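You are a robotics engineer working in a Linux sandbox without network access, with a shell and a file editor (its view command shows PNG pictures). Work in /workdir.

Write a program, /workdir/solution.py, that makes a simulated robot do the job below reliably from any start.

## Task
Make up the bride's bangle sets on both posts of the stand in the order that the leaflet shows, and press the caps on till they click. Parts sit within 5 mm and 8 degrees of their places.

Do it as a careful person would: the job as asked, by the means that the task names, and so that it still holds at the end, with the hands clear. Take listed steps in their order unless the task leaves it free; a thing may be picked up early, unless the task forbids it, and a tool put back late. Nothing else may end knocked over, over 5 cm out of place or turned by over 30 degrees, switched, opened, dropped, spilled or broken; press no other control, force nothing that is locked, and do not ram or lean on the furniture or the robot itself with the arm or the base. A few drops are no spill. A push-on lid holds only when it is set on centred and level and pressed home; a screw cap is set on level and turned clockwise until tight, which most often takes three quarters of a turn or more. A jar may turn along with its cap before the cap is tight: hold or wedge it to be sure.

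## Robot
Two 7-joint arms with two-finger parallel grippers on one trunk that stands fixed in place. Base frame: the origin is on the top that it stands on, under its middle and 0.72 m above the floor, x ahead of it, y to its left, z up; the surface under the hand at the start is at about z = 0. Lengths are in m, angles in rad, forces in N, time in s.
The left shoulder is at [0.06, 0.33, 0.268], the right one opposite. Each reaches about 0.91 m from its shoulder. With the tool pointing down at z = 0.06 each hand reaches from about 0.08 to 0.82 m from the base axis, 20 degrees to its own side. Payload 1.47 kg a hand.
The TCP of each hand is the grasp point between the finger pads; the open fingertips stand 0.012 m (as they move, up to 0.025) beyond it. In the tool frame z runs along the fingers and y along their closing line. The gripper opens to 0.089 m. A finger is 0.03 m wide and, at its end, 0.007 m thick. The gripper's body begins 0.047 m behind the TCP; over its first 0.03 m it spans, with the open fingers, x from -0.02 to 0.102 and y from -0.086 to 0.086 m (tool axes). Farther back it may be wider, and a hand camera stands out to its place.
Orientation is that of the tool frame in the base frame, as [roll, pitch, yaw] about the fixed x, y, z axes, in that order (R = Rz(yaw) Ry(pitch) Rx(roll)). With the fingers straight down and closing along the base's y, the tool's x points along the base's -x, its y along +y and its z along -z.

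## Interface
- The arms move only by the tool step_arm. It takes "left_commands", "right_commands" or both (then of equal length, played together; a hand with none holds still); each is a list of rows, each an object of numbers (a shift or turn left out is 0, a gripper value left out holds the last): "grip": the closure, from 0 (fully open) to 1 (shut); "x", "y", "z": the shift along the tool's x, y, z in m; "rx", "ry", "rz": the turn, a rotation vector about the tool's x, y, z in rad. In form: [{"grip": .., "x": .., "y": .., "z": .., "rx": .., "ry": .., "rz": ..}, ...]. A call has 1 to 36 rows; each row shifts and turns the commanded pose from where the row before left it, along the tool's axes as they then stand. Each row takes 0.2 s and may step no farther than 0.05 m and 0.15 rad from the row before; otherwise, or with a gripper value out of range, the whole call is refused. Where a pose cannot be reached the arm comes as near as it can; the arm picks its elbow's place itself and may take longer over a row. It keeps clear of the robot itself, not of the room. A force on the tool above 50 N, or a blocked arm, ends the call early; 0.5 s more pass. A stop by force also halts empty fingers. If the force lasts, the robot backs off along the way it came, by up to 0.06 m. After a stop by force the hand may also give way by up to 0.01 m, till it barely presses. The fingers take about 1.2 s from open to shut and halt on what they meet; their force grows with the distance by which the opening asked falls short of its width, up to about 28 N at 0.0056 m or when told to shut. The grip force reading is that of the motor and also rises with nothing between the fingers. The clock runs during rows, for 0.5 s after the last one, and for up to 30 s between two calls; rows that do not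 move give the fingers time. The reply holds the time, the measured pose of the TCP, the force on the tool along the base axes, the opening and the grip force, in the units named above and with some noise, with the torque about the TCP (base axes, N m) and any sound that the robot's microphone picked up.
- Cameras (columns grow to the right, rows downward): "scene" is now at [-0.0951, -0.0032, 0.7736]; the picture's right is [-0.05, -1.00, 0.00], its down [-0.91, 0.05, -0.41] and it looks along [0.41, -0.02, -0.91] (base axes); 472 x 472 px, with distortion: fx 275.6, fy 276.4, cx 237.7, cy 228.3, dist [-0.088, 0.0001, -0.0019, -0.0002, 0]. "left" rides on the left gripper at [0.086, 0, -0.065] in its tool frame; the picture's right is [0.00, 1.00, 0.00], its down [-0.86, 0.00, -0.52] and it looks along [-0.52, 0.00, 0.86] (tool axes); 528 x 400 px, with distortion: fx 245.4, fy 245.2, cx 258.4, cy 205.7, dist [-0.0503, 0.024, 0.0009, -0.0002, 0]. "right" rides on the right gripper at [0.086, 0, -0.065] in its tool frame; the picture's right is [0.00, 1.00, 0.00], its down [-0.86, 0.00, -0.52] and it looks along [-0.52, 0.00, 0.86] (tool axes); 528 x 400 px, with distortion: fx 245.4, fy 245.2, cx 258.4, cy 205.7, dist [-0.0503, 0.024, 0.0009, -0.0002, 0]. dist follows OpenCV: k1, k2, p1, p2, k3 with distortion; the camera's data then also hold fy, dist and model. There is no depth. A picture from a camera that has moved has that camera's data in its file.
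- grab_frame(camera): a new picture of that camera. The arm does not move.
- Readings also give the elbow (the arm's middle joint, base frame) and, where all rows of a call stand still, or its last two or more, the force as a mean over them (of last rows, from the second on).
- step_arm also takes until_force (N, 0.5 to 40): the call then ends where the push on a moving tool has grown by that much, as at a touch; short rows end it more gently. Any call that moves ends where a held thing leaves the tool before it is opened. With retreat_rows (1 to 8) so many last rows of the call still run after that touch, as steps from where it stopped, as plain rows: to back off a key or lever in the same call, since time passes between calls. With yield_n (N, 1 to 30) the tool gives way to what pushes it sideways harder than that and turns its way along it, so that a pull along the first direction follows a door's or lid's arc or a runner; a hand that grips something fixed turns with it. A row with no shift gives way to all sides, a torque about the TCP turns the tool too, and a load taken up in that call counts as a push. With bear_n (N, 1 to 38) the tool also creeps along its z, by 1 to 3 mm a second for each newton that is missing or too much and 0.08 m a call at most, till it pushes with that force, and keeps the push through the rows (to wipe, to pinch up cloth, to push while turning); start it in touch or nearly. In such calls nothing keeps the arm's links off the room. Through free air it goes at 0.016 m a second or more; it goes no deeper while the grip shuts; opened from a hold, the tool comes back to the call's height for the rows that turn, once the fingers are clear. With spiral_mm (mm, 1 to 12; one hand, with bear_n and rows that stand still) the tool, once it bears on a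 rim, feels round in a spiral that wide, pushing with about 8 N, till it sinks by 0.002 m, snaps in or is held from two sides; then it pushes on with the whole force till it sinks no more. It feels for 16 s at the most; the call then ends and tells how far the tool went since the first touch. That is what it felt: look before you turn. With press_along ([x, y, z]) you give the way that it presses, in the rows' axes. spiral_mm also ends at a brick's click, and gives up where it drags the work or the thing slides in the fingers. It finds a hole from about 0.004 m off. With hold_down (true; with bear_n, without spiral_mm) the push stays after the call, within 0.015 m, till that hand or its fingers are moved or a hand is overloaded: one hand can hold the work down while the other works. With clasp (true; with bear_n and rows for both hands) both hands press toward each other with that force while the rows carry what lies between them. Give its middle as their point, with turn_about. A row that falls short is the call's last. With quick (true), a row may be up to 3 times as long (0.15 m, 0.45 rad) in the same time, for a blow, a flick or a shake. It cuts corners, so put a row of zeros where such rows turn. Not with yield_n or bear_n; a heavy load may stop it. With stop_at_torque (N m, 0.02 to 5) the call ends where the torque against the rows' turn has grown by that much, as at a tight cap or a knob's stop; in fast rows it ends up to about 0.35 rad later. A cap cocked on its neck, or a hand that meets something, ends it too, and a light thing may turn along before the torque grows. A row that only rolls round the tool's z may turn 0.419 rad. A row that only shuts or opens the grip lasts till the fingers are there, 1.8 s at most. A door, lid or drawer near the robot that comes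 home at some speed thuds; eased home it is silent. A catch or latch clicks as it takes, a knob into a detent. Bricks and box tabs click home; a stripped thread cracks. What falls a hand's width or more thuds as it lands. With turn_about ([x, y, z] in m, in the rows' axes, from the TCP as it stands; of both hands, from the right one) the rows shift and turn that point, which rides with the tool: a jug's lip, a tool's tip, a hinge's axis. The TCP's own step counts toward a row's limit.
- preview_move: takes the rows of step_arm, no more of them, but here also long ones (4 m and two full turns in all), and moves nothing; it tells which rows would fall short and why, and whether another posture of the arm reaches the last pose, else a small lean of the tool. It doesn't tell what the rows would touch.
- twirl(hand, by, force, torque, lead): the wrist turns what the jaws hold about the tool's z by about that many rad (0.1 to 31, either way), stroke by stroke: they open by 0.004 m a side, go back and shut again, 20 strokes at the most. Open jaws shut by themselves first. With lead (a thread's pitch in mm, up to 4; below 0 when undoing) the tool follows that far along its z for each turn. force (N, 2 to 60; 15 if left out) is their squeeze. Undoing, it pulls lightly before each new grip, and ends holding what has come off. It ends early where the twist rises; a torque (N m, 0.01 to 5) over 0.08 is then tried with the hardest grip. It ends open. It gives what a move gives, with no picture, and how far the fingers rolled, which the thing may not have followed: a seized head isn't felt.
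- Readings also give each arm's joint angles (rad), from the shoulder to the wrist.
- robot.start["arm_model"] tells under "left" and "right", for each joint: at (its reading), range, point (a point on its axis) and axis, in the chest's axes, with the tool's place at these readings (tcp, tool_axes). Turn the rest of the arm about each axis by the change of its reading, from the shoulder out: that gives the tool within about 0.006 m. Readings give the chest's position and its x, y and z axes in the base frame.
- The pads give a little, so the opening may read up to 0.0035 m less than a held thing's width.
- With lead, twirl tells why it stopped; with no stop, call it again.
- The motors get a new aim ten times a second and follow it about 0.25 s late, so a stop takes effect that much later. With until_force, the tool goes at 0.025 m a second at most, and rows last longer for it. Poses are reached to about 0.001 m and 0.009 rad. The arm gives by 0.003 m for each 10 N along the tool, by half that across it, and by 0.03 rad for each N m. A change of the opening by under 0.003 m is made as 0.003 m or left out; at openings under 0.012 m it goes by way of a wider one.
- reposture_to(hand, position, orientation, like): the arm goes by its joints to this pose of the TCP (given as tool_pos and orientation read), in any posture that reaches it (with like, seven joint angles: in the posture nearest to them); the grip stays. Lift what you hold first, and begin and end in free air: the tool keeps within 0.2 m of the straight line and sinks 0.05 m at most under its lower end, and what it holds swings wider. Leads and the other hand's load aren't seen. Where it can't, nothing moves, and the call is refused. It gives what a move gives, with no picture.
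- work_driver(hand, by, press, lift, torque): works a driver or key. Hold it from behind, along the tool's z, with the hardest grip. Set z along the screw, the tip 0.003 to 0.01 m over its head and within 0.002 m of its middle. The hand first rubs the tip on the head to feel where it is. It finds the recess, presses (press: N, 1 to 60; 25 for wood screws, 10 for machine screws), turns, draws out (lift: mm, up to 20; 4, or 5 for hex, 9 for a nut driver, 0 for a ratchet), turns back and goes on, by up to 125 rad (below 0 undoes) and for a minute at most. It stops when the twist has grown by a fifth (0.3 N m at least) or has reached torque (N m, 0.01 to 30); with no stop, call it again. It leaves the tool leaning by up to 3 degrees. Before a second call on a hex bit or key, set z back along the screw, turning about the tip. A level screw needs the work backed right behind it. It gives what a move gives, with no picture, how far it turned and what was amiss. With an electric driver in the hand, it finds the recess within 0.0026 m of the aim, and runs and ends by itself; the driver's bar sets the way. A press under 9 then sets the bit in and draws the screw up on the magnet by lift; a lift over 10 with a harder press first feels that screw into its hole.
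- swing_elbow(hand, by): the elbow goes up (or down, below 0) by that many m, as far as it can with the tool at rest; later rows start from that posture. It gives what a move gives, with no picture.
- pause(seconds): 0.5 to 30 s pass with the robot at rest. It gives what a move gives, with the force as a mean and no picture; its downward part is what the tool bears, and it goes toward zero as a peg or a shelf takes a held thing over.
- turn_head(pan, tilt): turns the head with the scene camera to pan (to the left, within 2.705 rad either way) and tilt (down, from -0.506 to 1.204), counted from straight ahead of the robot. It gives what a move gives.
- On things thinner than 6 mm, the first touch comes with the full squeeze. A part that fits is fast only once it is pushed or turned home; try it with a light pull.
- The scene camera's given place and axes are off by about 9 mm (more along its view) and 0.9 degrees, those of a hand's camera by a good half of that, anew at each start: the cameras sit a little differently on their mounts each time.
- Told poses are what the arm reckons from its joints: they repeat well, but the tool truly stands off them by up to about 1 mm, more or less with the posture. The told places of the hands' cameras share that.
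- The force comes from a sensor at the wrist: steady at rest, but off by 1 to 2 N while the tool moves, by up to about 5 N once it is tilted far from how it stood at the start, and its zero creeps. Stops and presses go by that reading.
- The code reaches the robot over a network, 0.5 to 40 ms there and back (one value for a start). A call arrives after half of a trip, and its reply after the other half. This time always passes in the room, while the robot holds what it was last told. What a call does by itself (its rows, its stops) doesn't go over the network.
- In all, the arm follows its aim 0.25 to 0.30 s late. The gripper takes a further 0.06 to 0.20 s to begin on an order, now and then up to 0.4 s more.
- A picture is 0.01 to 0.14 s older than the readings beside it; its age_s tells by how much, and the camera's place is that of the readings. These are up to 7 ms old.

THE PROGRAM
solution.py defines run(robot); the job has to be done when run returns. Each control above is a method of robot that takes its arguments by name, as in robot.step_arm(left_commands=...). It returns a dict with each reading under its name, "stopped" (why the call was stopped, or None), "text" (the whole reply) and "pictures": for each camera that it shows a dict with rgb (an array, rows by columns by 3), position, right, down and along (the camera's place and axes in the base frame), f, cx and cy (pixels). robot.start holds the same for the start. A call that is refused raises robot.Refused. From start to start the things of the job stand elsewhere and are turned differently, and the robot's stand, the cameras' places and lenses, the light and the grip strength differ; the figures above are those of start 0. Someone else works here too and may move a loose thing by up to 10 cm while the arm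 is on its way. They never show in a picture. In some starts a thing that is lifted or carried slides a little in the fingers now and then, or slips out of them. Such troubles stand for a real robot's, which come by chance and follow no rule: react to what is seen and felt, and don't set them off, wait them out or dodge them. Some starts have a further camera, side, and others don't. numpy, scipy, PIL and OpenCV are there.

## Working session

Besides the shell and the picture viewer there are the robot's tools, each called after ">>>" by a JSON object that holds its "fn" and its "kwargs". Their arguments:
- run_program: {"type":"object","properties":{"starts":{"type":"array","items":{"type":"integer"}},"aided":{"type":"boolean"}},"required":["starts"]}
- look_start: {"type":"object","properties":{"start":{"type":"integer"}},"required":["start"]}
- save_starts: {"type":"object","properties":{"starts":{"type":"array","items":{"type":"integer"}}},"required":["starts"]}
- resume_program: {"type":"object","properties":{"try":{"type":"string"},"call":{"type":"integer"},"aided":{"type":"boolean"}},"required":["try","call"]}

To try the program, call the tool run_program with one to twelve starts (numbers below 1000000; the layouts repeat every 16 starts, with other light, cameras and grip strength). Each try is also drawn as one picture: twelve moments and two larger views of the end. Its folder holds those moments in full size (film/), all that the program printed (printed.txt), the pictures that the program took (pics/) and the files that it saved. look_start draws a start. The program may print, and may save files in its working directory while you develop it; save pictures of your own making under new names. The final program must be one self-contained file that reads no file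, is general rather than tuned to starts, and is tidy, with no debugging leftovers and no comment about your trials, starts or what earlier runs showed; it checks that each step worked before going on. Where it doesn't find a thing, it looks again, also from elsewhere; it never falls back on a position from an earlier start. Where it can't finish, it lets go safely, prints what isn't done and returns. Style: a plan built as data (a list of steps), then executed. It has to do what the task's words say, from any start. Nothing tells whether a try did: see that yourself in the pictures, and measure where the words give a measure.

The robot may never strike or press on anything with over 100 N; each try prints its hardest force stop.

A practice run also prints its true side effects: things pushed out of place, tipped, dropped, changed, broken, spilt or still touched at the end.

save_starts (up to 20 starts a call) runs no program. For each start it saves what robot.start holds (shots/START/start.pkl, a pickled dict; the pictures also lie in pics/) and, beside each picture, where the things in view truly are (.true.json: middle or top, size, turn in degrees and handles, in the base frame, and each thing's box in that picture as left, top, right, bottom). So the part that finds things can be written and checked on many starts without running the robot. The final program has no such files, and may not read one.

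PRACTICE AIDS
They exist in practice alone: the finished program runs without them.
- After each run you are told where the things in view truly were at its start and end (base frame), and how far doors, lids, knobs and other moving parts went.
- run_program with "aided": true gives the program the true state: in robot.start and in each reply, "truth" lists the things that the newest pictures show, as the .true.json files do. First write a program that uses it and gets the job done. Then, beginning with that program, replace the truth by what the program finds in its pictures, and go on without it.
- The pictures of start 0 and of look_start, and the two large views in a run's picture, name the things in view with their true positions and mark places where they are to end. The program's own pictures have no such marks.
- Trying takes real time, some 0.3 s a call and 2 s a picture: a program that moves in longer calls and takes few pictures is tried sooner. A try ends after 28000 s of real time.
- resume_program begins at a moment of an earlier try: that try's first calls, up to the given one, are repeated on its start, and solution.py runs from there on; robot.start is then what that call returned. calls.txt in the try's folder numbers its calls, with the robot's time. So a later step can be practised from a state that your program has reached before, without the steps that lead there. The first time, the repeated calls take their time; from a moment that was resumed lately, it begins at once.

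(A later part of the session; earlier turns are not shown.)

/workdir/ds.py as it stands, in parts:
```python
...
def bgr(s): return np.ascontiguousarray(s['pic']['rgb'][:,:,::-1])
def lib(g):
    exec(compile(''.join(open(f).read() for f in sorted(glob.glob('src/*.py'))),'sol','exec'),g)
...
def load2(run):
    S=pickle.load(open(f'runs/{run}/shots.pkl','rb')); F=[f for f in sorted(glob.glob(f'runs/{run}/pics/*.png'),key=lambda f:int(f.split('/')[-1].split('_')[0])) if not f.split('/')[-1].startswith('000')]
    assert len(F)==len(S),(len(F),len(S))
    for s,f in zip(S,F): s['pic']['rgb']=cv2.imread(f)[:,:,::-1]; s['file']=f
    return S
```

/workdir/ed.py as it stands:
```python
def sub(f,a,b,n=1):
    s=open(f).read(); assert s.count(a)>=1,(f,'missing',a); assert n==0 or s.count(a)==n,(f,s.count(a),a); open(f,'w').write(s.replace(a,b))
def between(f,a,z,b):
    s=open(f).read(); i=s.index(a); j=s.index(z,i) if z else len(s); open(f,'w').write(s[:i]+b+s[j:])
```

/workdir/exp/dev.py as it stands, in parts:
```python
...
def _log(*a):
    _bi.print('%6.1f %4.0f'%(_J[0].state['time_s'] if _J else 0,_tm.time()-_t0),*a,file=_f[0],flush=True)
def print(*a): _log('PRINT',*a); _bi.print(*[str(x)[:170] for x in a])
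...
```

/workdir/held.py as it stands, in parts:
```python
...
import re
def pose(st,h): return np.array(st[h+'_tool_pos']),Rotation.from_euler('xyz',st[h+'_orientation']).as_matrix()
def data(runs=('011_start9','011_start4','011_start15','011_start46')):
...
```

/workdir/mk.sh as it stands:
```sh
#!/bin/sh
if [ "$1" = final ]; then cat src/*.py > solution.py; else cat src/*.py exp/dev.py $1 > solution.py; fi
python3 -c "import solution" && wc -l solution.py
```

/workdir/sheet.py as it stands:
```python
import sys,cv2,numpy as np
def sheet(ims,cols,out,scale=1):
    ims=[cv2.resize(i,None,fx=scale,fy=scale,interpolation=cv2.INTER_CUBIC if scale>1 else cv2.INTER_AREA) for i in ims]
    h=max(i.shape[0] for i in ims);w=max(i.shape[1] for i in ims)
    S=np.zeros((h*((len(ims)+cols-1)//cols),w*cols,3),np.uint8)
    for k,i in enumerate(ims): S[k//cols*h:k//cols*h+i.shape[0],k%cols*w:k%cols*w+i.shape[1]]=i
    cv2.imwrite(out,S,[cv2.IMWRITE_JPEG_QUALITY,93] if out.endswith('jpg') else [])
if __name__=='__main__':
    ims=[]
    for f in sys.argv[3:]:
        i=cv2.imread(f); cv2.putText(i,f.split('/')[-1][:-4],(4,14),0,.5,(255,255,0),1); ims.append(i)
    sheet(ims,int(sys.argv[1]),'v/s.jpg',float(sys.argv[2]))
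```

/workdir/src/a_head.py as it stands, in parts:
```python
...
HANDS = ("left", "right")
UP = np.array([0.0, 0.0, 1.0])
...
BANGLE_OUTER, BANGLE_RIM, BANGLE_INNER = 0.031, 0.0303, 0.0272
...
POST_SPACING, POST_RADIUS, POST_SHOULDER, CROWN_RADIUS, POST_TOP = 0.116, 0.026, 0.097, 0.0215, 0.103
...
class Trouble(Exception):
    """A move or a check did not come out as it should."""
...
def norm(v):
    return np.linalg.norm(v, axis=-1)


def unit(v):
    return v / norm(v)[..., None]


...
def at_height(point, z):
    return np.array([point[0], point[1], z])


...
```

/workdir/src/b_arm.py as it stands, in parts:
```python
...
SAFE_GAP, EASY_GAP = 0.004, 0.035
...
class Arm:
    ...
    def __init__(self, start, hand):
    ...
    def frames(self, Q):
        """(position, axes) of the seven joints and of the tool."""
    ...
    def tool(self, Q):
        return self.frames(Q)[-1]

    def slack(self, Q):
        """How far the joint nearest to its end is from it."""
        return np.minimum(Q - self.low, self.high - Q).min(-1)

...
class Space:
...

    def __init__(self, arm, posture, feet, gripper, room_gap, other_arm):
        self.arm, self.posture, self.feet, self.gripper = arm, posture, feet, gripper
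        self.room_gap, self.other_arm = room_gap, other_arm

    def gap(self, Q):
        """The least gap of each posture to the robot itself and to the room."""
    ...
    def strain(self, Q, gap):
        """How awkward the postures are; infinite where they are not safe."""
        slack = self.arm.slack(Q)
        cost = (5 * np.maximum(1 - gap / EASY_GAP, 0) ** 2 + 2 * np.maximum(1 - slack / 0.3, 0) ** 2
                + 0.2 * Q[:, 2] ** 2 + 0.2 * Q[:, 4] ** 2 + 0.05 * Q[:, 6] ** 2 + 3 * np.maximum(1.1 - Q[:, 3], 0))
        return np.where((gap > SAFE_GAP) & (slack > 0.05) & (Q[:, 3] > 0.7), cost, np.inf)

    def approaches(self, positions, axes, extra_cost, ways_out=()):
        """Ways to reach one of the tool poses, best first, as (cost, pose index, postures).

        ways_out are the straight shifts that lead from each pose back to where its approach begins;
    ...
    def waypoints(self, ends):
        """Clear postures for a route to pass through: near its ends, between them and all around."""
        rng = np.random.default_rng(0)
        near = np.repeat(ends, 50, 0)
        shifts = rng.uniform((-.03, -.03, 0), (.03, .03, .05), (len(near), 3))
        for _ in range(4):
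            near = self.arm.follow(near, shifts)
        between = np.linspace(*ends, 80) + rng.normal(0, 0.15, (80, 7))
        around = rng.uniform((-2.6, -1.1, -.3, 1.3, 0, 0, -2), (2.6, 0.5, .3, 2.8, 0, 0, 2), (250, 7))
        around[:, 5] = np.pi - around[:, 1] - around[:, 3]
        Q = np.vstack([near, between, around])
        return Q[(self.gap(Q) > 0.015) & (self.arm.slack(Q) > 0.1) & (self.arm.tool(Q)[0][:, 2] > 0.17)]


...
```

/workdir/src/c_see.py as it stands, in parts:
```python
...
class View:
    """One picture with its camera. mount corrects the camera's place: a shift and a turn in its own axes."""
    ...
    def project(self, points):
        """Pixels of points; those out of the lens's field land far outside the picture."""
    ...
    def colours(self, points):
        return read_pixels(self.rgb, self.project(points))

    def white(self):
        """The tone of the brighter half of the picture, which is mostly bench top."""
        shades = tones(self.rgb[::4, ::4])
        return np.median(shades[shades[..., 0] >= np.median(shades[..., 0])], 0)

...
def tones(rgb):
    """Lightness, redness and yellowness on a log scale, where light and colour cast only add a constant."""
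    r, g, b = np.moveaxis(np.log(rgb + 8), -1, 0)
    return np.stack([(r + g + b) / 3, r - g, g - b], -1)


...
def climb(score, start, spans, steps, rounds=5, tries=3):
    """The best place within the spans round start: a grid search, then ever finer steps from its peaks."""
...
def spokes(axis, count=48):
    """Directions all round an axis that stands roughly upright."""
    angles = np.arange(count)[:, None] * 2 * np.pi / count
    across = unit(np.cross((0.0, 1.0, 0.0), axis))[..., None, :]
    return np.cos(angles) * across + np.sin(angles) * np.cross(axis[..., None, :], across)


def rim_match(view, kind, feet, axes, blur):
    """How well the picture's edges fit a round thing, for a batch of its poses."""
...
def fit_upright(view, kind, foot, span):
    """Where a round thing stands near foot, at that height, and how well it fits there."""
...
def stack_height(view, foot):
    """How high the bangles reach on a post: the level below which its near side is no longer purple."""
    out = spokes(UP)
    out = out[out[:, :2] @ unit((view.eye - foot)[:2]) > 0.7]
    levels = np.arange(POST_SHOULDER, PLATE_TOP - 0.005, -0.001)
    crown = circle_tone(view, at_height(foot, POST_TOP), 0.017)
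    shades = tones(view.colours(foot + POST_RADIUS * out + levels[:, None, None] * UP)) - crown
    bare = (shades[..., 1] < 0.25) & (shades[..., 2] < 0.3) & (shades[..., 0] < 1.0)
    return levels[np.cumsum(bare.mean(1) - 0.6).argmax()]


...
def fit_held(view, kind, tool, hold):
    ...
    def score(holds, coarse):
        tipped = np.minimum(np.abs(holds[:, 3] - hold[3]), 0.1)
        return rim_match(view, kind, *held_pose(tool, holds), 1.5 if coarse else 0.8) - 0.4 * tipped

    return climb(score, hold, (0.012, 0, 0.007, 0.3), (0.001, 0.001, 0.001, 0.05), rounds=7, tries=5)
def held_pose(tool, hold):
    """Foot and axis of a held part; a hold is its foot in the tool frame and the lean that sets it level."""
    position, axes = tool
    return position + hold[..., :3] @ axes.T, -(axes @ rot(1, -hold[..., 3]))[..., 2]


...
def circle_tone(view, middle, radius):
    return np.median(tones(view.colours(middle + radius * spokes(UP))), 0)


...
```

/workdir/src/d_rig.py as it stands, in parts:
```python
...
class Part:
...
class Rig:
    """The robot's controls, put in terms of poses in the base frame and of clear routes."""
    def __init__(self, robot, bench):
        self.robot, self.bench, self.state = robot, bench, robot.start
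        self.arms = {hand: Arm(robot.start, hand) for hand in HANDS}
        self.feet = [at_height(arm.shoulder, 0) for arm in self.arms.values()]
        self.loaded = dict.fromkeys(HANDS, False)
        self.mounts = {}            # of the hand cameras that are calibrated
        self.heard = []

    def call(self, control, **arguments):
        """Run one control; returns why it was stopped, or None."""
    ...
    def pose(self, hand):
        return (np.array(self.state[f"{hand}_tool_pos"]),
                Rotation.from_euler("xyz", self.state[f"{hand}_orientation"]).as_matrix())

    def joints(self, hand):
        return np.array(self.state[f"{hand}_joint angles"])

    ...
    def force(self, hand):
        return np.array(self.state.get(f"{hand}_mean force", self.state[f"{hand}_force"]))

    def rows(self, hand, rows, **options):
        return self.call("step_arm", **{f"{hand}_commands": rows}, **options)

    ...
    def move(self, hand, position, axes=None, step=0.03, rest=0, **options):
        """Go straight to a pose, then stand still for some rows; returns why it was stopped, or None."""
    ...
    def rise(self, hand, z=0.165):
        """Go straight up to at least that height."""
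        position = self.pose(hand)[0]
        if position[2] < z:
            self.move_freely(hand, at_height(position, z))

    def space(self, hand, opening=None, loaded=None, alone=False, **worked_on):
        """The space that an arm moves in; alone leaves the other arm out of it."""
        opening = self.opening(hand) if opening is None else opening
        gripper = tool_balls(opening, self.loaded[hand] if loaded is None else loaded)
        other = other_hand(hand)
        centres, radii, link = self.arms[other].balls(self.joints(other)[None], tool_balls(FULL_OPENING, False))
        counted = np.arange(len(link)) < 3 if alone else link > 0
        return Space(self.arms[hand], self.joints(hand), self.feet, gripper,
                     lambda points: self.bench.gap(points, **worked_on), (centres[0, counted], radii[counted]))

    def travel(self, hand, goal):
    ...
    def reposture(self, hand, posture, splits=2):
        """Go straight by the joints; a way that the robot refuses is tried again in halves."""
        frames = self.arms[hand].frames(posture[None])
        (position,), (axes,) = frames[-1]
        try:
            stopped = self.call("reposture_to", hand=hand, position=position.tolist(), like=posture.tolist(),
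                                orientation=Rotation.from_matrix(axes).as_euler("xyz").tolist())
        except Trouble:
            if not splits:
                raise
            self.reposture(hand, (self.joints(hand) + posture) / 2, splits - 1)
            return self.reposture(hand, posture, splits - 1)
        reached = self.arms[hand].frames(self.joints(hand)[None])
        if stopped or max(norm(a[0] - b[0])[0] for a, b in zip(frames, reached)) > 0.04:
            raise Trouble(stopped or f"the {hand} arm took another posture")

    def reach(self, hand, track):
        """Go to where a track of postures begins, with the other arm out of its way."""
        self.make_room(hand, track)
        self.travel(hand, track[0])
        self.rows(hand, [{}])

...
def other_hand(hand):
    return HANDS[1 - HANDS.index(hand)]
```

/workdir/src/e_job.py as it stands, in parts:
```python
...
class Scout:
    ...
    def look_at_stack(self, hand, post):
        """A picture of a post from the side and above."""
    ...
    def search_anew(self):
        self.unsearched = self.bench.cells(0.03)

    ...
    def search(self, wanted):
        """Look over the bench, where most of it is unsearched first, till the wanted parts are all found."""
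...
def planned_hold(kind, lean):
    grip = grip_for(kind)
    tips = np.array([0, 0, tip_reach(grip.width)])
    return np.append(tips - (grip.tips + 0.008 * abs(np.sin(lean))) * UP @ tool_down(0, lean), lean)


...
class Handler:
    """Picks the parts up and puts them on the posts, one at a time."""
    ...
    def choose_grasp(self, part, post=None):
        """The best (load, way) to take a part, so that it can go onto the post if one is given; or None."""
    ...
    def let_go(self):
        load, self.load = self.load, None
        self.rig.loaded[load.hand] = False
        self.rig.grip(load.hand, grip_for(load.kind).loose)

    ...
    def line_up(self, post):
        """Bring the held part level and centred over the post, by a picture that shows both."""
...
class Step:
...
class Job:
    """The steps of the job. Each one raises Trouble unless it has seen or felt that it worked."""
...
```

View /workdir/v/s.jpg

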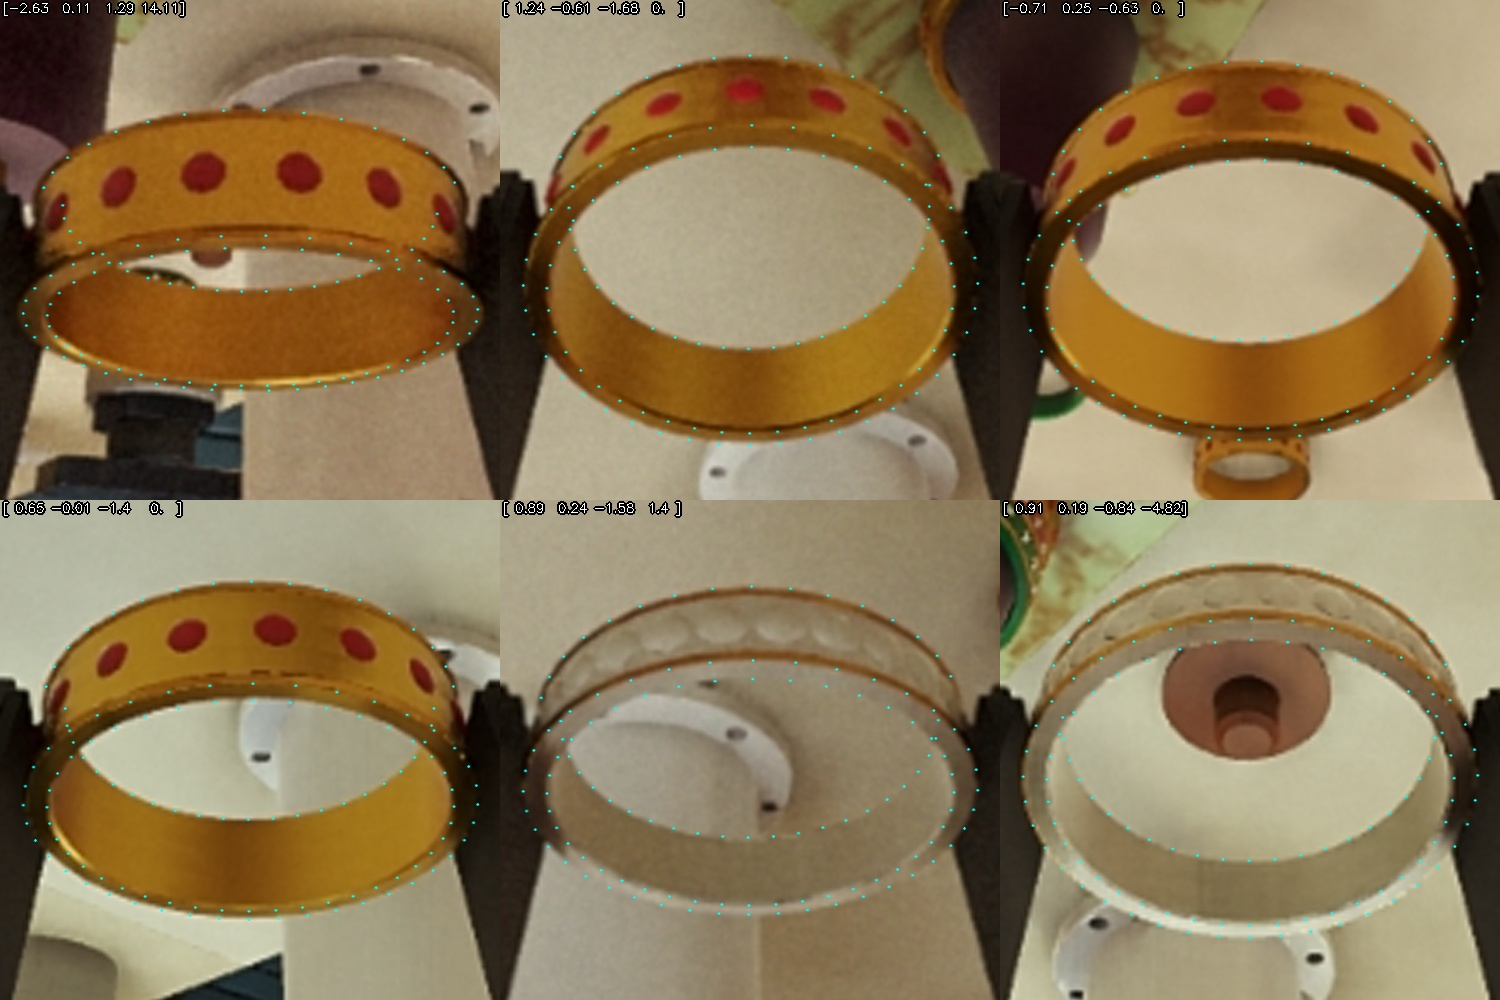

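```bash
cd /workdir && cat > t4.py <<'E'
import held
from held import *
H,V=data()
for d in H:
    L=open(f"runs/{d['run']}/log.txt").read(); L=L[:L.index('look %d '%d['i'])]
    off=np.array(re.findall(r'off \[([^\]]*)\]',L)[-1].split(),float)*1e-3
    d['prior']=planned_hold(d['kind'],round(d['hold'][3],1))-np.r_[off[0],0,off[2],0]
print('prior',np.array([((held_pose(d['tool'],d['prior'])[0]-d['foot'])@d['R0']*1e3)[0] for d in H]))
old=held.rims
for dh,px,pz in((0,10,10),(0,20,0),(0,20,20),(.0007,10,10),(.0007,20,20),(.0007,30,30)):
  held.rims=lambda kind:[(r,h+dh,s) for r,h,s in old(kind)]
  def fit_held(view, kind, tool, hold):
    def score(holds, coarse):
        return rim_match(view, kind, *held_pose(tool, holds), 1.5 if coarse else 0.8) - np.minimum(np.abs(holds-hold)*(px,0,pz,.4),.04).sum(1)
    return climb(score, hold, (0.012, 0, 0.007, 0.3), (0.001, 0.001, 0.001, 0.05), rounds=7, tries=5)
  print(dh,px,pz)
  for slip in ((0,0,0,0),(0,0,-.002,0),(.002,0,0,0),(-.002,0,0,.08)):
    E=[]
    for d in H:
        fit,m=fit_held(d['view'],d['kind'],d['tool'],d['prior']+slip); E.append(np.r_[(held_pose(d['tool'],fit)[0]-d['foot'])@d['R0']*1e3,(fit[3]-d['hold'][3])*100,m])
    print('  ',slip,np.mean(E,0),np.std(E,0)[:4],np.sort(np.array(E)[:,0])[[0,1,2,-3,-2,-1]])
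E
python3 t4.py
```

```text
prior [-0.63 -0.41 -0.33  0.55  2.75 -0.02 -0.83 -0.03 -0.45 -0.15 -0.29 -0.12 -0.14  0.06 -0.29 -0.05 -0.34 -0.01 -0.9   5.23 -0.29  1.08 -0.8  -0.01  0.24  0.21  3.46 -0.21
 -0.21  0.19 -0.75  1.07 -0.68 -1.03  0.57 -1.06 -0.24 -0.1 ]
0 10 10
   (0, 0, 0, 0) [-0.18 -0.11 -0.46  0.27  0.65] [0.45 0.41 0.4  0.47] [-1.08 -0.77 -0.74  0.76  0.78  1.19]
   (0, 0, -0.002, 0) [ 0.18 -0.1  -0.87 -0.01  0.64] [0.44 0.4  0.44 0.4 ] [-0.73 -0.45 -0.36  1.04  1.13  1.3 ]
   (0.002, 0, 0, 0) [ 0.04 -0.1  -0.66  0.06  0.63] [0.49 0.39 0.48 0.29] [-0.77 -0.74 -0.62  0.99  1.19  1.28]
   (-0.002, 0, 0, 0.08) [-0.84 -0.08 -0.06  1.58  0.61] [0.56 0.41 0.4  0.91] [-3.   -1.6  -1.49 -0.16 -0.    0.45]
0 20 0
   (0, 0, 0, 0) [-0.09 -0.11 -0.58  0.24  0.65] [0.49 0.4  0.48 0.58] [-1.05 -0.71 -0.68  0.74  1.07  1.3 ]
   (0, 0, -0.002, 0) [-0.09 -0.11 -0.58  0.24  0.65] [0.49 0.4  0.48 0.58] [-1.05 -0.71 -0.68  0.74  1.07  1.3 ]
   (0.002, 0, 0, 0) [ 0.54 -0.08 -1.09 -0.28  0.63] [0.65 0.39 0.58 0.47] [-0.93 -0.85 -0.64  1.6   1.78  1.82]
   (-0.002, 0, 0, 0.08) [-1.45 -0.09  0.43  2.47  0.61] [0.99 0.44 0.79 1.77] [-3.04 -3.03 -2.76  0.92  0.96  1.18]
0 20 20
   (0, 0, 0, 0) [-0.24 -0.13 -0.39  0.31  0.64] [0.44 0.42 0.38 0.57] [-1.05 -1.02 -0.8   0.5   0.73  1.22]
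   (0, 0, -0.002, 0) [ 0.17 -0.09 -0.9   0.01  0.62] [0.47 0.4  0.5  0.41] [-0.77 -0.64 -0.45  1.07  1.13  1.31]
   (0.002, 0, 0, 0) [-0.21 -0.07 -0.45  0.3   0.61] [0.62 0.4  0.49 0.5 ] [-1.71 -1.24 -1.13  0.69  1.01  1.25]
   (-0.002, 0, 0, 0.08) [-0.96 -0.08 -0.03  1.89  0.6 ] [0.59 0.4  0.4  1.36] [-3.01 -1.64 -1.62 -0.18 -0.17  0.56]
0.0007 10 10
   (0, 0, 0, 0) [ 0.02 -0.1  -0.03  0.12  0.65] [0.39 0.4  0.34 0.38] [-0.78 -0.73 -0.45  0.65  0.83  1.1 ]
   (0, 0, -0.002, 0) [ 0.19 -0.09 -0.18 -0.    0.63] [0.44 0.39 0.43 0.37] [-0.73 -0.45 -0.38  1.04  1.15  1.26]
   (0.002, 0, 0, 0) [ 0.27 -0.09 -0.17 -0.12  0.64] [0.43 0.4  0.36 0.36] [-0.49 -0.41 -0.41  1.01  1.21  1.23]
   (-0.002, 0, 0, 0.08) [-0.6  -0.08  0.39  1.25  0.61] [0.75 0.4  0.5  0.89] [-3.35 -1.64 -1.57  0.26  0.58  0.75]
0.0007 20 20
   (0, 0, 0, 0) [-0.01 -0.1  -0.03  0.16  0.64] [0.4  0.4  0.33 0.41] [-0.8  -0.77 -0.54  0.69  0.73  1.1 ]
   (0, 0, -0.002, 0) [ 0.04 -0.08 -0.06  0.1   0.61] [0.51 0.39 0.54 0.43] [-1.06 -0.71 -0.7   1.07  1.18  1.25]
   (0.002, 0, 0, 0) [ 0.29 -0.11 -0.16 -0.11  0.62] [0.43 0.4  0.35 0.45] [-0.48 -0.43 -0.41  0.89  1.05  1.28]
   (-0.002, 0, 0, 0.08) [-0.59 -0.07  0.34  1.42  0.59] [0.9  0.4  0.62 1.63] [-3.32 -2.34 -1.83  0.57  0.59  0.79]
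0.0007 30 30
   (0, 0, 0, 0) [-0.02 -0.11 -0.05  0.17  0.64] [0.41 0.41 0.33 0.46] [-0.83 -0.8  -0.66  0.73  0.78  1.13]
   (0, 0, -0.002, 0) [-0.17 -0.1   0.15  0.33  0.61] [0.49 0.41 0.47 0.66] [-1.06 -1.   -0.8   0.58  1.07  1.14]
   (0.002, 0, 0, 0) [ 0.18 -0.11 -0.13  0.    0.62] [0.46 0.4  0.33 0.46] [-0.9  -0.53 -0.48  0.82  0.88  1.23]
   (-0.002, 0, 0, 0.08) [-0.32 -0.07  0.19  0.92  0.59] [0.95 0.4  0.71 1.26] [-3.38 -2.34 -2.24  0.62  0.79  0.83]
```

```bash
cd /workdir && python3 - <<'E'
from ed import *
sub('src/c_see.py',"""        tipped = np.minimum(np.abs(holds[:, 3] - hold[3]), 0.1)
        return rim_match(view, kind, *held_pose(tool, holds), 1.5 if coarse else 0.8) - 0.4 * tipped
""","""        moved = np.minimum(np.abs(holds - hold) / (0.004, 0.004, 0.004, 0.1), 1).sum(1)
        return rim_match(view, kind, *held_pose(tool, holds), 1.5 if coarse else 0.8) - 0.04 * moved
""")
E
cat > t5.py <<'E'
from ds import *
lib(globals())
ims=[]
for run in ('011_start9','011_start4','011_start15','011_start46'):
  S=load2(run); L=open(f'runs/{run}/log.txt').read()
  import re
  for i,s in enumerate(S):
    if 'look_at_stack' in s['tag']:
        post=int(re.search(r'look %d .*\n.*fit_post (\d)'%i,L).group(1))
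        v=View(s['pic'],s['mount']); foot,m=fit_upright(v,'post',s['posts'][post],.008)
        n=len(s['stacks'][post])
        if n==3 or (n in(0,2,5) and post==0 and run[-1] in '95'):
            out = spokes(UP); out = out[out[:, :2] @ unit((v.eye - foot)[:2]) > 0.7]
            lv=np.arange(.094,.05,-.004)
            crown = circle_tone(v, at_height(foot, POST_TOP), 0.017)
            sh=tones(v.colours(foot + POST_RADIUS * out + lv[:, None, None] * UP)) - crown
            if n==3: print(run,i,'crown',crown-v.white(),stack_height(v,foot)); print(np.median(sh,1).T)
            c=v.project(foot+.07*UP).astype(int); im=bgr(s).copy()
            for z in(.06,.072):
              for p in v.project(foot+POST_RADIUS*out+z*UP).astype(int): im[p[1],p[0]]=(255,255,0)
            im=cv2.copyMakeBorder(im,100,100,100,100,0)[c[1]+30:c[1]+170,c[0]+40:c[0]+160]
            ims.append(cv2.resize(im,None,fx=2,fy=2))
ims+=[ims[0]*0]*(-len(ims)%7)
cv2.imwrite('v/s.jpg',np.vstack([np.hstack(ims[i:i+7]) for i in range(0,len(ims),7)]))
E
python3 t5.py
```

```text
011_start9 42 crown [-0.97  0.44 -0.19] 0.06499999999999997
[[-0.59 -0.62 -0.62 -0.64 -0.82 -1.24 -1.31  0.43  0.44  0.64  0.65]
 [ 0.02 -0.    0.01 -0.03 -0.05 -0.05 -0.2  -0.34 -0.25 -0.33 -0.31]
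 [ 0.08  0.08  0.09  0.1   0.11  0.14  0.33  0.26  0.48  0.36  0.36]]
011_start9 45 crown [-1.08  0.43 -0.21] 0.07199999999999998
[[-0.52 -0.54 -0.54 -0.56 -0.73 -1.06 -0.94  0.46  0.6   0.68  0.77]
 [ 0.02  0.   -0.01 -0.04 -0.06 -0.05 -0.2  -0.3  -0.26 -0.32 -0.3 ]
 [ 0.1   0.12  0.12  0.14  0.15  0.13  0.35  0.32  0.51  0.4   0.39]]
011_start4 47 crown [-1.12  0.48 -0.18] 0.06499999999999997
[[-0.45 -0.42 -0.42 -0.43 -0.58 -0.93 -0.99  0.79  0.66  0.84  0.86]
 [-0.   -0.03 -0.07 -0.06 -0.13 -0.11 -0.25 -0.43 -0.33 -0.39 -0.41]
 [ 0.05  0.09  0.09  0.08  0.11  0.08  0.35  0.19  0.4   0.33  0.33]]
011_start15 37 crown [-1.05  0.45 -0.21] 0.06599999999999998
[[-0.68 -0.59 -0.71 -0.65 -0.83 -1.22 -1.46  0.4   0.38  0.68  0.71]
 [ 0.05  0.02 -0.   -0.04 -0.03 -0.09 -0.1  -0.36 -0.2  -0.29 -0.31]
 [ 0.11  0.1   0.13  0.13  0.09  0.18  0.32  0.24  0.44  0.4   0.38]]
011_start15 40 crown [-0.93  0.38 -0.21] 0.06499999999999997
[[-0.71 -0.7  -0.77 -0.79 -0.89 -1.31 -1.7   0.55  0.24  0.54  0.51]
 [ 0.09  0.06  0.07  0.05  0.04  0.02 -0.02 -0.3  -0.17 -0.25 -0.25]
 [ 0.05  0.09  0.13  0.14  0.09  0.1   0.24  0.23  0.51  0.4   0.37]]
011_start46 43 crown [-1.35  0.42 -0.18] 0.06799999999999998
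[[-0.27 -0.3  -0.22 -0.22 -0.41 -0.67 -0.17  1.13  1.    1.03  1.05]
 [ 0.01  0.03 -0.04 -0.06 -0.09 -0.12 -0.28 -0.39 -0.32 -0.34 -0.33]
 [ 0.    0.    0.06  0.02  0.05  0.07  0.21  0.16  0.28  0.3   0.33]]
011_start46 46 crown [-1.02  0.38 -0.18] 0.06499999999999997
[[-0.6  -0.63 -0.64 -0.59 -0.75 -1.13 -0.54  0.61  0.55  0.69  0.65]
 [ 0.08  0.09  0.05  0.08  0.03 -0.   -0.21 -0.26 -0.19 -0.28 -0.25]
 [ 0.02  0.02  0.05  0.03  0.06  0.08  0.23  0.22  0.39  0.32  0.35]]
```

View /workdir/v/s.jpg

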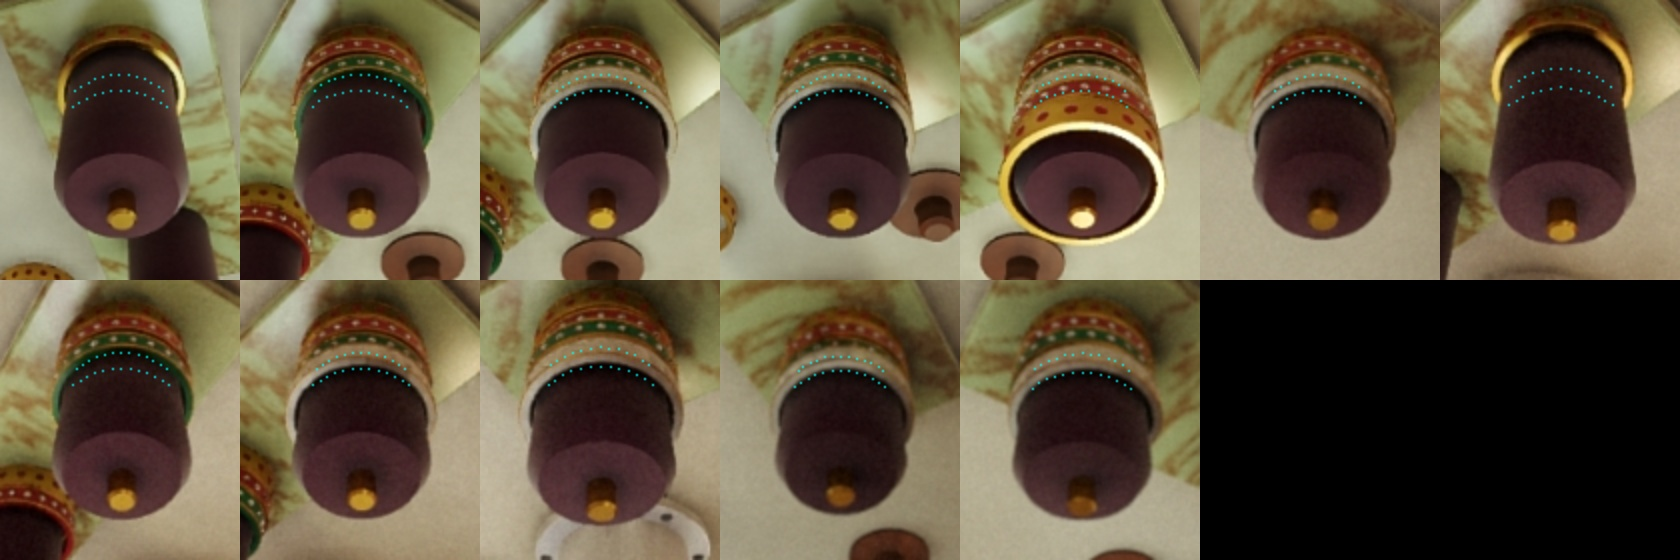

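```bash
cd /workdir && python3 - <<'E'
from ed import *
sub('src/c_see.py',"""    shades = tones(view.colours(foot + POST_RADIUS * out + levels[:, None, None] * UP)) - crown
    bare = (shades[..., 1] < 0.25) & (shades[..., 2] < 0.3) & (shades[..., 0] < 1.0)
""","""    shades = tones(view.colours(foot + BANGLE_INNER * out + levels[:, None, None] * UP)) - crown
    bare = (shades[..., 1] < 0.25) & (shades[..., 2] - shades[..., 1] < 0.33)
""")
E
cat > t5.py <<'E'
from ds import *
import re,sys
lib(globals())
for run in sys.argv[1:]:
  S=load2(run); L=open(f'runs/{run}/log.txt').read(); r=[]
  for i,s in enumerate(S):
    if 'look_at_stack' in s['tag']:
        post=int(re.search(r'look %d .*\n.*fit_post (\d)'%i,L).group(1))
        v=View(s['pic'],s['mount']); foot,m=fit_upright(v,'post',s['posts'][post],.008)
        n=len(s['stacks'][post])
        if n<6: r.append(round(stack_height(v,foot)*1e3-[36,48,60,72,84,97][n]))
  print(run,r)
E
python3 t5.py 011_start9 011_start4 011_start15 011_start46; ls runs/011_start9/film; tail -12 runs/011_start9/calls.txt | cut -c1-300; tail -4 runs/011_start9/log.txt; grep -n PRINT runs/011_start46/log.txt | cut -c1-330 | head -20
```

```text
011_start9 [12, 9, 3, 3, 7, 4, 2, 3, 2, 3, 0, 0]
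011_start4 [1, 14, 2, 2, 13, 9, 3]
011_start15 [2, 5, 2, 5, 10, 2, 4, 0]
011_start46 [6, 3, 4, 5, 4, 5, 3, 2]
00_0s.png
01_15s.png
02_46s.png
03_73s.png
04_97s.png
05_124s.png
06_147s.png
07_184s.png
08_229s.png
09_285s.png
10_352s.png
11_422s.png
326 403.6 s step_arm
327 405.2 s step_arm
328 407.3 s reposture_to
329 408.0 s step_arm
330 408.0 s grab_frame
331 409.4 s step_arm
332 410.3 s step_arm
333 411.9 s step_arm
334 419.1 s step_arm
335 420.4 s step_arm
336 421.1 s step_arm
337 422.3 s step_arm
 411.9  469 call step_arm stopped in row 6 (right hand): the force on the tool changed by as much as was asked; the commanded pose now lies on the row's line, as far along as the tool got None [array([-0.1, -0.9,  0.1]), array([-0.3,  0.3,  0.5])] [0.0888, 0.0215] [array([0.2998, 0.3301, 0.3798]), array([ 0.2772, -0.457 ,  0.1522])]
 411.9  469 move right off [  0.6   0.2 -10.5] F [-0.3  0.3  0.5]
 419.1  523 call step_arm stopped in row 8 (right hand): it sank and bears again, or is held from two sides; the commanded pose is now the measured one None [array([-0.15, -0.86, -0.02]), array([-0.37,  1.14, 13.38])] [0.0888, 0.0215] [array([0.2998, 0.3301, 0.3798]), array([ 0.2788, -0.4535,  0.145 ])]
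 422.3  529 PRINT Both bangle sets are made up.
36:  53.7   47 PRINT The leaflet shows, from the bottom up: gold, red, green, pearl, red, gold
123: 263.2  252 PRINT thread bangle 4 (pearl) onto the left post: reposture_to was refused: it found no way there; nothing moved
135: 287.3  278 PRINT thread bangle 4 (pearl) onto the left post: the bangle is not on the post
150: 334.9  317 PRINT thread bangle 4 (pearl) onto the left post: the right arm took another posture
151: 335.9  318 PRINT thread bangle 4 (pearl) onto the left post: the right arm took another posture
152: 336.9  319 PRINT thread bangle 4 (pearl) onto the left post: the right arm took another posture
153: 339.1  321 PRINT thread bangle 4 (pearl) onto the left post: the right arm took another posture
154: 339.1  322 PRINT thread bangle 4 (pearl) onto the left post: reposture_to was refused: it found no way there; nothing moved
155: 339.1  322 PRINT thread bangle 4 (pearl) onto the left post: reposture_to was refused: it found no way there; nothing moved
156: 339.1  322 PRINT Not done: thread bangle 4 (pearl) onto the left post; thread bangle 5 (red) onto the right post; thread bangle 5 (red) onto the left post; thread bangle 6 (gold) onto the right post; thread bangle 6 (gold) onto the left post; press a cap onto the right post; press a cap onto the left post
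```

```bash
cd /workdir && python3 - <<'E'
from ed import *
sub('src/c_see.py',"""    shades = tones(view.colours(foot + BANGLE_INNER * out + levels[:, None, None] * UP)) - crown
    bare = (shades[..., 1] < 0.25) & (shades[..., 2] - shades[..., 1] < 0.33)
""","""    wall = foot + POST_RADIUS * out + levels[:, None, None] * UP
    light, red, yellow = np.moveaxis(tones(view.colours(wall)) - crown, -1, 0)
    bare = (red < 0.25) & (yellow < 0.3) & ((light < 0) | (red > -0.15))
""")
E
python3 t5.py 011_start9 011_start4 011_start15 011_start46; sed -n 118,156p runs/011_start46/log.txt | cut -c1-200; grep -n -A3 -B3 "263.2" runs/011_start46/calls.txt; tail -20 runs/011_start46/calls.txt | cut -c1-200
```

```text
011_start9 [1, 1, 0, 1, 2, -1, 0, 0, 0, 1, 0, 0]
011_start4 [1, -1, 0, -1, -1, 0, -1]
011_start15 [-2, 1, 0, 3, 3, -2, -1, -3]
011_start46 [1, 1, 1, 2, 1, -1, -2, -2]
 255.2  245 move right off [-0.  -0.   1.1] F [0.5 0.  0. ]
 259.4  249 look 43 right ['look_at_stack', 'look_from']
 259.4  249 fit_post 0 0.55 [0.2749 0.027 ] [-0.4  0.2]
 259.4  249 stack_height 0.068 [0.06, 0.06]
 259.4  249 choose_grasp pearl [0.1858 0.3463 0.    ] 1 ('right', 0.0, 2.3)
 263.2  252 PRINT thread bangle 4 (pearl) onto the left post: reposture_to was refused: it found no way there; nothing moved
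 263.2  252 choose_grasp pearl [0.1858 0.3463 0.    ] 1 ('right', -0.2, 0.7)
 266.6  255 look 44 right ['pick', 'look_for_parts']
 266.6  255 look_for_parts {'cap': 2, 'gold': 2, 'red': 2, 'pearl': 1} 369
 270.3  257 move right off [0.1 0.5 0.1] F [0.3 0.2 0.2]
 276.1  264 look 45 right ['put_on', 'line_up']
 276.1  264 fit_held pearl 0.56 [-1.3 -0.3  1.3  0. ]
 276.1  264 fit_post 1 0.55 [0.2752 0.1431] [0.3 0.2]
 282.0  273 move right off [-0.3  0.7 -0.3] F [-1.  -0.2  2.5]
 287.3  278 look 46 right ['look_at_stack', 'look_from']
 287.3  278 fit_post 1 0.51 [0.2756 0.1429] [ 0.3 -0.2]
 287.3  278 stack_height 0.065 [0.072, 0.06]
 287.3  278 PRINT thread bangle 4 (pearl) onto the left post: the bangle is not on the post
 292.5  282 look 47 left ['search', 'look_for_parts']
 292.5  282 look_for_parts {'cap': 2, 'gold': 2, 'red': 2} 317
 296.1  286 look 48 right ['search', 'look_for_parts']
 296.1  286 look_for_parts {'cap': 2, 'gold': 2, 'red': 2} 291
 300.8  290 look 49 left ['search', 'look_for_parts']
 300.8  290 look_for_parts {'cap': 2, 'gold': 2, 'red': 2} 271
 307.4  295 look 50 right ['search', 'look_for_parts']
 307.4  295 look_for_parts {'cap': 2, 'gold': 2, 'red': 2} 247
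 310.8  298 look 51 left ['search', 'look_for_parts']
 310.8  298 look_for_parts {'cap': 2, 'gold': 2, 'red': 2} 232
 324.2  308 look 52 left ['search', 'look_for_parts']
 324.2  309 look_for_parts {'cap': 2, 'gold': 2, 'red': 2} 222
 329.7  313 look 53 left ['search', 'look_for_parts']
 329.7  313 look_for_parts {'cap': 2, 'gold': 2, 'red': 2} 220
 334.9  317 PRINT thread bangle 4 (pearl) onto the left post: the right arm took another posture
 335.9  318 PRINT thread bangle 4 (pearl) onto the left post: the right arm took another posture
 336.9  319 PRINT thread bangle 4 (pearl) onto the left post: the right arm took another posture
 339.1  321 PRINT thread bangle 4 (pearl) onto the left post: the right arm took another posture
 339.1  322 PRINT thread bangle 4 (pearl) onto the left post: reposture_to was refused: it found no way there; nothing moved
 339.1  322 PRINT thread bangle 4 (pearl) onto the left post: reposture_to was refused: it found no way there; nothing moved
 339.1  322 PRINT Not done: thread bangle 4 (pearl) onto the left post; thread bangle 5 (red) onto the right post; thread bangle 5 (red) onto the left post; thread bangle 6 (gold) onto the right post;
206-206 259.4 s grab_frame
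207-207 260.6 s step_arm
208-208 262.1 s reposture_to
209:209 263.2 s reposture_to
210-210 264.5 s step_arm
211-211 265.9 s reposture_to
212-212 266.6 s step_arm
243 310.1 s reposture_to
244 310.8 s step_arm
245 310.8 s grab_frame
246 313.5 s reposture_to
247 316.0 s reposture_to
248 319.3 s reposture_to
249 322.7 s reposture_to
250 324.2 s step_arm
251 324.2 s grab_frame
252 325.9 s reposture_to
253 327.5 s reposture_to
254 329.0 s reposture_to
255 329.7 s step_arm
256 329.7 s grab_frame
257 332.4 s reposture_to
258 334.9 s reposture_to
259 335.9 s reposture_to
260 336.9 s reposture_to
261 338.3 s reposture_to
262 339.1 s reposture_to
```

```bash
cd /workdir && cat > t6.py <<'E'
from ds import *
lib(globals())
S=load2('011_start46')
class R: pass
r=R(); r.start=pickle.load(open('shots/46/start.pkl','rb'))
job=Job(r); rig=job.rig; b=job.bench
s=S[43]; rig.state=s['state']; b.posts=s['posts']; b.middle=b.posts.mean(0); b.leaflet=s['leaflet']; b.stacks=tuple(s['stacks']); rig.mounts={'left':0,'right':0}
p=Part('pearl',np.array([.1858,.3463,0])); b.parts=[p]
def rep(hand,q,splits=2):
    Q=np.linspace(rig.joints(hand),q,13)
    print(hand,rig.joints(hand),'->',q,rig.arms[hand].tool(q[None])[0],'\n gaps',rig.space(hand).gap(Q)*1e3,'\n alone',rig.space(hand,alone=True).gap(Q)*1e3)
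    rig.state[hand+'_joint angles']=q
rig.reposture=rep; rig.rows=lambda *a,**k:None
load,way=job.handler.choose_grasp(p,1); print(load,way[0]); rig.reach(load.hand,way[2])
for i in (43,44,53): print(i,[S[i]['state'][h+'_joint angles'] for h in HANDS],[S[i]['state'][h+'_tool_pos'] for h in HANDS])
E
python3 t6.py; python3 sheet.py 2 1 runs/011_start46/film/11_* runs/011_start9/film/11_*
```

```text
Load(hand='right', kind='pearl', hold=array([0.  , 0.  , 0.02, 0.  ])) 2.3145169850030776
right [ 0.81  0.03  0.22  2.2  -0.01  0.92 -0.01] -> [ 1.19  0.93  0.42  0.9  -0.34  1.38  1.26] [[0.19 0.35 0.16]] 
 gaps [40.39 42.02 46.88 52.1  54.78 56.62 62.05 53.47 42.5  36.6  31.16 22.4  16.26] 
 alone [40.39 42.02 46.88 52.1  54.78 56.62 62.05 53.47 42.5  36.6  31.16 22.4  16.26]
43 [[0.367, -0.398, -0.278, 1.977, -0.106, 1.552, 0.112], array([ 1.19,  0.93,  0.42,  0.9 , -0.34,  1.38,  1.26])] [[0.4202, 0.3291, 0.38], [0.2949, 0.0603, 0.1648]]
44 [[0.367, -0.398, -0.278, 1.977, -0.106, 1.552, 0.112], [1.239, 0.883, 0.07, 0.935, 0.15, 1.335, 1.51]] [[0.4202, 0.3291, 0.38], [0.2169, 0.3379, 0.1623]]
53 [[1.812, -0.983, 0.005, 2.583, 0.003, 1.541, 1.03], [0.386, -0.384, 0.014, 1.984, 0.002, 1.539, -0.002]] [[0.0091, 0.1302, 0.2947], [0.3912, -0.1896, 0.3799]]
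```

View /workdir/v/s.jpg

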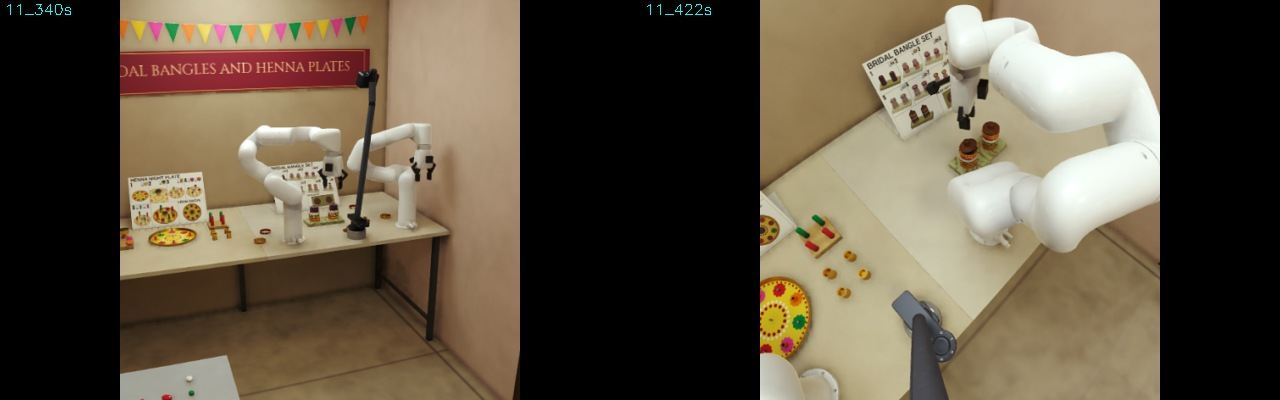

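```bash
cd /workdir && cat > solution.py <<'E'
def run(robot):
    s=robot.start
    for h in ('left','right'): print(h,s[h+'_joint angles'],s[h+'_tool_pos'],s[h+'_orientation'])
    raise SystemError('probe only')
E
```

```text
(no output)
```

>>> {"fn": "resume_program", "kwargs": {"try": "011_start46", "call": 258, "aided": true}}

```text
start 46: the program crashed; ended at 335 s after 0 calls; force stops 0; side effects: none; picture: runs/012_start46/film.png
truly, at the start (base frame, m): kara bangle middle [0.094, 0.499, 0.008], turned -178.0 degrees; kara bangle middle [0.231, -0.283, 0.008], turned -28.0 degrees; lac bangle middle [0.471, -0.182, 0.006], turned -161.0 degrees; lac bangle middle [0.148, 0.203, 0.006], turned 111.0 degrees; lac bangle middle [0.425, -0.303, 0.006], turned 173.0 degrees; lac bangle middle [0.388, 0.364, 0.006], turned -175.0 degrees; pearl bangle middle [0.131, 0.114, 0.006], turned 179.0 degrees; pearl bangle middle [0.184, 0.345, 0.006], turned -170.0 degrees; lac bangle middle [0.418, -0.017, 0.006], turned 139.0 degrees; lac bangle middle [0.226, 0.44, 0.006], turned -94.0 degrees; kara bangle middle [0.402, 0.181, 0.008], turned -111.0 degrees; kara bangle middle [0.12, -0.105, 0.008], turned -84.0 degrees; post cap middle [0.1, 0.005, 0.013], turned -29.0 degrees; post cap middle [0.216, -0.144, 0.013], turned 62.0 degrees; leaflet middle [0.614, 0.1, 0.133], turned -85.0 degrees; candle middle [0.385, 0.645, 0.039], turned 180.0 degrees
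truly, at the end (base frame, m): kara bangle middle [0.094, 0.499, 0.008], turned -178.0 degrees; kara bangle middle [0.231, -0.283, 0.008], turned -28.0 degrees; lac bangle middle [0.471, -0.182, 0.006], turned -161.0 degrees; lac bangle middle [0.276, 0.143, 0.042], turned 97.0 degrees; lac bangle middle [0.277, 0.144, 0.054], turned -127.0 degrees; lac bangle middle [0.275, 0.026, 0.054], turned 125.0 degrees; pearl bangle middle [0.276, 0.028, 0.066], turned 164.0 degrees; pearl bangle middle [0.277, 0.143, 0.066], turned -127.0 degrees; lac bangle middle [0.276, 0.028, 0.042], turned 166.0 degrees; lac bangle middle [0.226, 0.44, 0.006], turned -94.0 degrees; kara bangle middle [0.277, 0.028, 0.028], turned -99.0 degrees; kara bangle middle [0.276, 0.142, 0.028], turned -57.0 degrees; post cap middle [0.1, 0.005, 0.013], turned -29.0 degrees; post cap middle [0.216, -0.144, 0.013], turned 62.0 degrees; bridal bangle stand middle [0.276, 0.085, 0.057], turned -90.0 degrees
left [1.81, -0.981, 0.007, 2.581, 0.007, 1.543, 1.028] [0.0089, 0.1306, 0.2949] [-3.14, 0.0, -0.785]
right [-2.185, -1.642, 0.206, 2.529, -0.173, 1.981, -2.208] [0.0064, -0.3625, 0.3686] [3.105, 0.45, -0.065]
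Traceback (most recent call last):
  File "solution.py", line 4, in run
    raise SystemError('probe only')
SystemError: probe only
```

```bash
cd /workdir && python3 - <<'E'
from ed import *
f='src/b_arm.py'
sub(f,"""    def __init__(self, arm, posture, feet, gripper, room_gap, other_arm):
        self.arm, self.posture, self.feet, self.gripper = arm, posture, feet, gripper
        self.room_gap, self.other_arm = room_gap, other_arm
""","""    def __init__(self, arm, posture, feet, gripper, room_gap, other_arm, shunned):
        self.arm, self.posture, self.feet, self.gripper = arm, posture, feet, gripper
        self.room_gap, self.other_arm, self.shunned = room_gap, other_arm, shunned
""")
sub(f,"""                + 0.2 * Q[:, 2] ** 2 + 0.2 * Q[:, 4] ** 2 + 0.05 * Q[:, 6] ** 2 + 3 * np.maximum(1.1 - Q[:, 3], 0))
        return np.where((gap > SAFE_GAP) & (slack > 0.05) & (Q[:, 3] > 0.7), cost, np.inf)
""","""                + 0.2 * Q[:, 2] ** 2 + 0.2 * Q[:, 4] ** 2 + 0.05 * Q[:, 6] ** 2
                + 3 * np.maximum(1.1 - Q[:, 3], 0) + 6 * np.maximum(-1 - Q[:, 1], 0))
        for posture in self.shunned:
            cost += 5 * (np.abs(Q - posture).max(1) < 0.3)
        return np.where((gap > SAFE_GAP) & (slack > 0.05) & (Q[:, 3] > 0.7) & (Q[:, 1] > -1.25), cost, np.inf)
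""")
sub(f,"""        rng = np.random.default_rng(0)
        near =""","""        rng = np.random.default_rng(len(self.shunned))
        near =""")
sub(f,"""        return Q[(self.gap(Q) > 0.015) & (self.arm.slack(Q) > 0.1) & (self.arm.tool(Q)[0][:, 2] > 0.17)]
""","""        gap = self.gap(Q)
        return Q[(gap > 0.015) & (self.strain(Q, gap) < 5) & (self.arm.tool(Q)[0][:, 2] > 0.17)]
""")
f='src/d_rig.py'
sub(f,"""                     lambda points: self.bench.gap(points, **worked_on), (centres[0, counted], radii[counted]))
""","""                     lambda points: self.bench.gap(points, **worked_on), (centres[0, counted], radii[counted]),
                     self.shunned[hand])
""")
sub(f,"""        self.heard = []

""","""        self.shunned = {hand: [] for hand in HANDS}     # postures that the robot would not go to
        self.heard = []

""")
sub(f,"""        except Trouble:
            if not splits:
""","""        except Trouble:
            self.shunned[hand].append(posture)
            if not splits:
""")
sub(f,"""        reached = self.arms[hand].frames(self.joints(hand)[None])
        if stopped or max(norm(a[0] - b[0])[0] for a, b in zip(frames, reached)) > 0.04:
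            raise Trouble(stopped or f"the {hand} arm took another posture")
""","""        if stopped:
            raise Trouble(stopped)
        reached = self.arms[hand].frames(self.joints(hand)[None])
        if max(norm(a[0] - b[0])[0] for a, b in zip(frames, reached)) > 0.04:
            self.shunned[hand].append(posture)
            raise Trouble(f"the {hand} arm took another posture")
""")
open('exp/dev.py','a').write('''
_rep=Rig.reposture
def _rep2(s,h,q,*a):
    q0=s.joints(h)
    try: return _rep(s,h,q,*a)
    except Trouble as t: _log('REPOSTURE',h,a,q0.round(2),q.round(2),s.joints(h).round(2),s.joints(other_hand(h)).round(2),t); raise
Rig.reposture=_rep2
''')
E
cat > exp/caps.py <<'E'

def _asm(self): return [Step('cap%d'%p,self.cap,(p,),3) for p in(0,1)]
Job.assembly=_asm
def _fp(self): self.scout.search_anew(); self.scout.search(['cap','cap'])
Job.find_parts=_fp
def _put(self,post):
    rig,load=self.rig,self.load; axes=self.line_up(post); h=load.hand
    position=at_height(self.bench.posts[post],POST_TOP)-axes@load.hold[:3]
    rig.move(h,position,axes,step=.002,until_force=3)
    for F in ((4,10,18,26,33,38) if post==0 else (38,38)):
        rig.rows(h,[{}]*(8 if post==0 else 12),bear_n=F,press_along=(-UP@axes).tolist())
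        _log('BEAR',F,((rig.pose(h)[0]-position)*1e3).round(1),rig.force(h),rig.state.get('heard'),rig.state[h+'_finger_force'])
    self.let_go(); rig.rise(h); self.bench.stacks[post].append('cap'); self.scout.look_at_stack(h,post); self.bench.stacks[post].pop()
Handler.put_on=_put
E
./mk.sh exp/caps.py
```

```text
1501 solution.py
```

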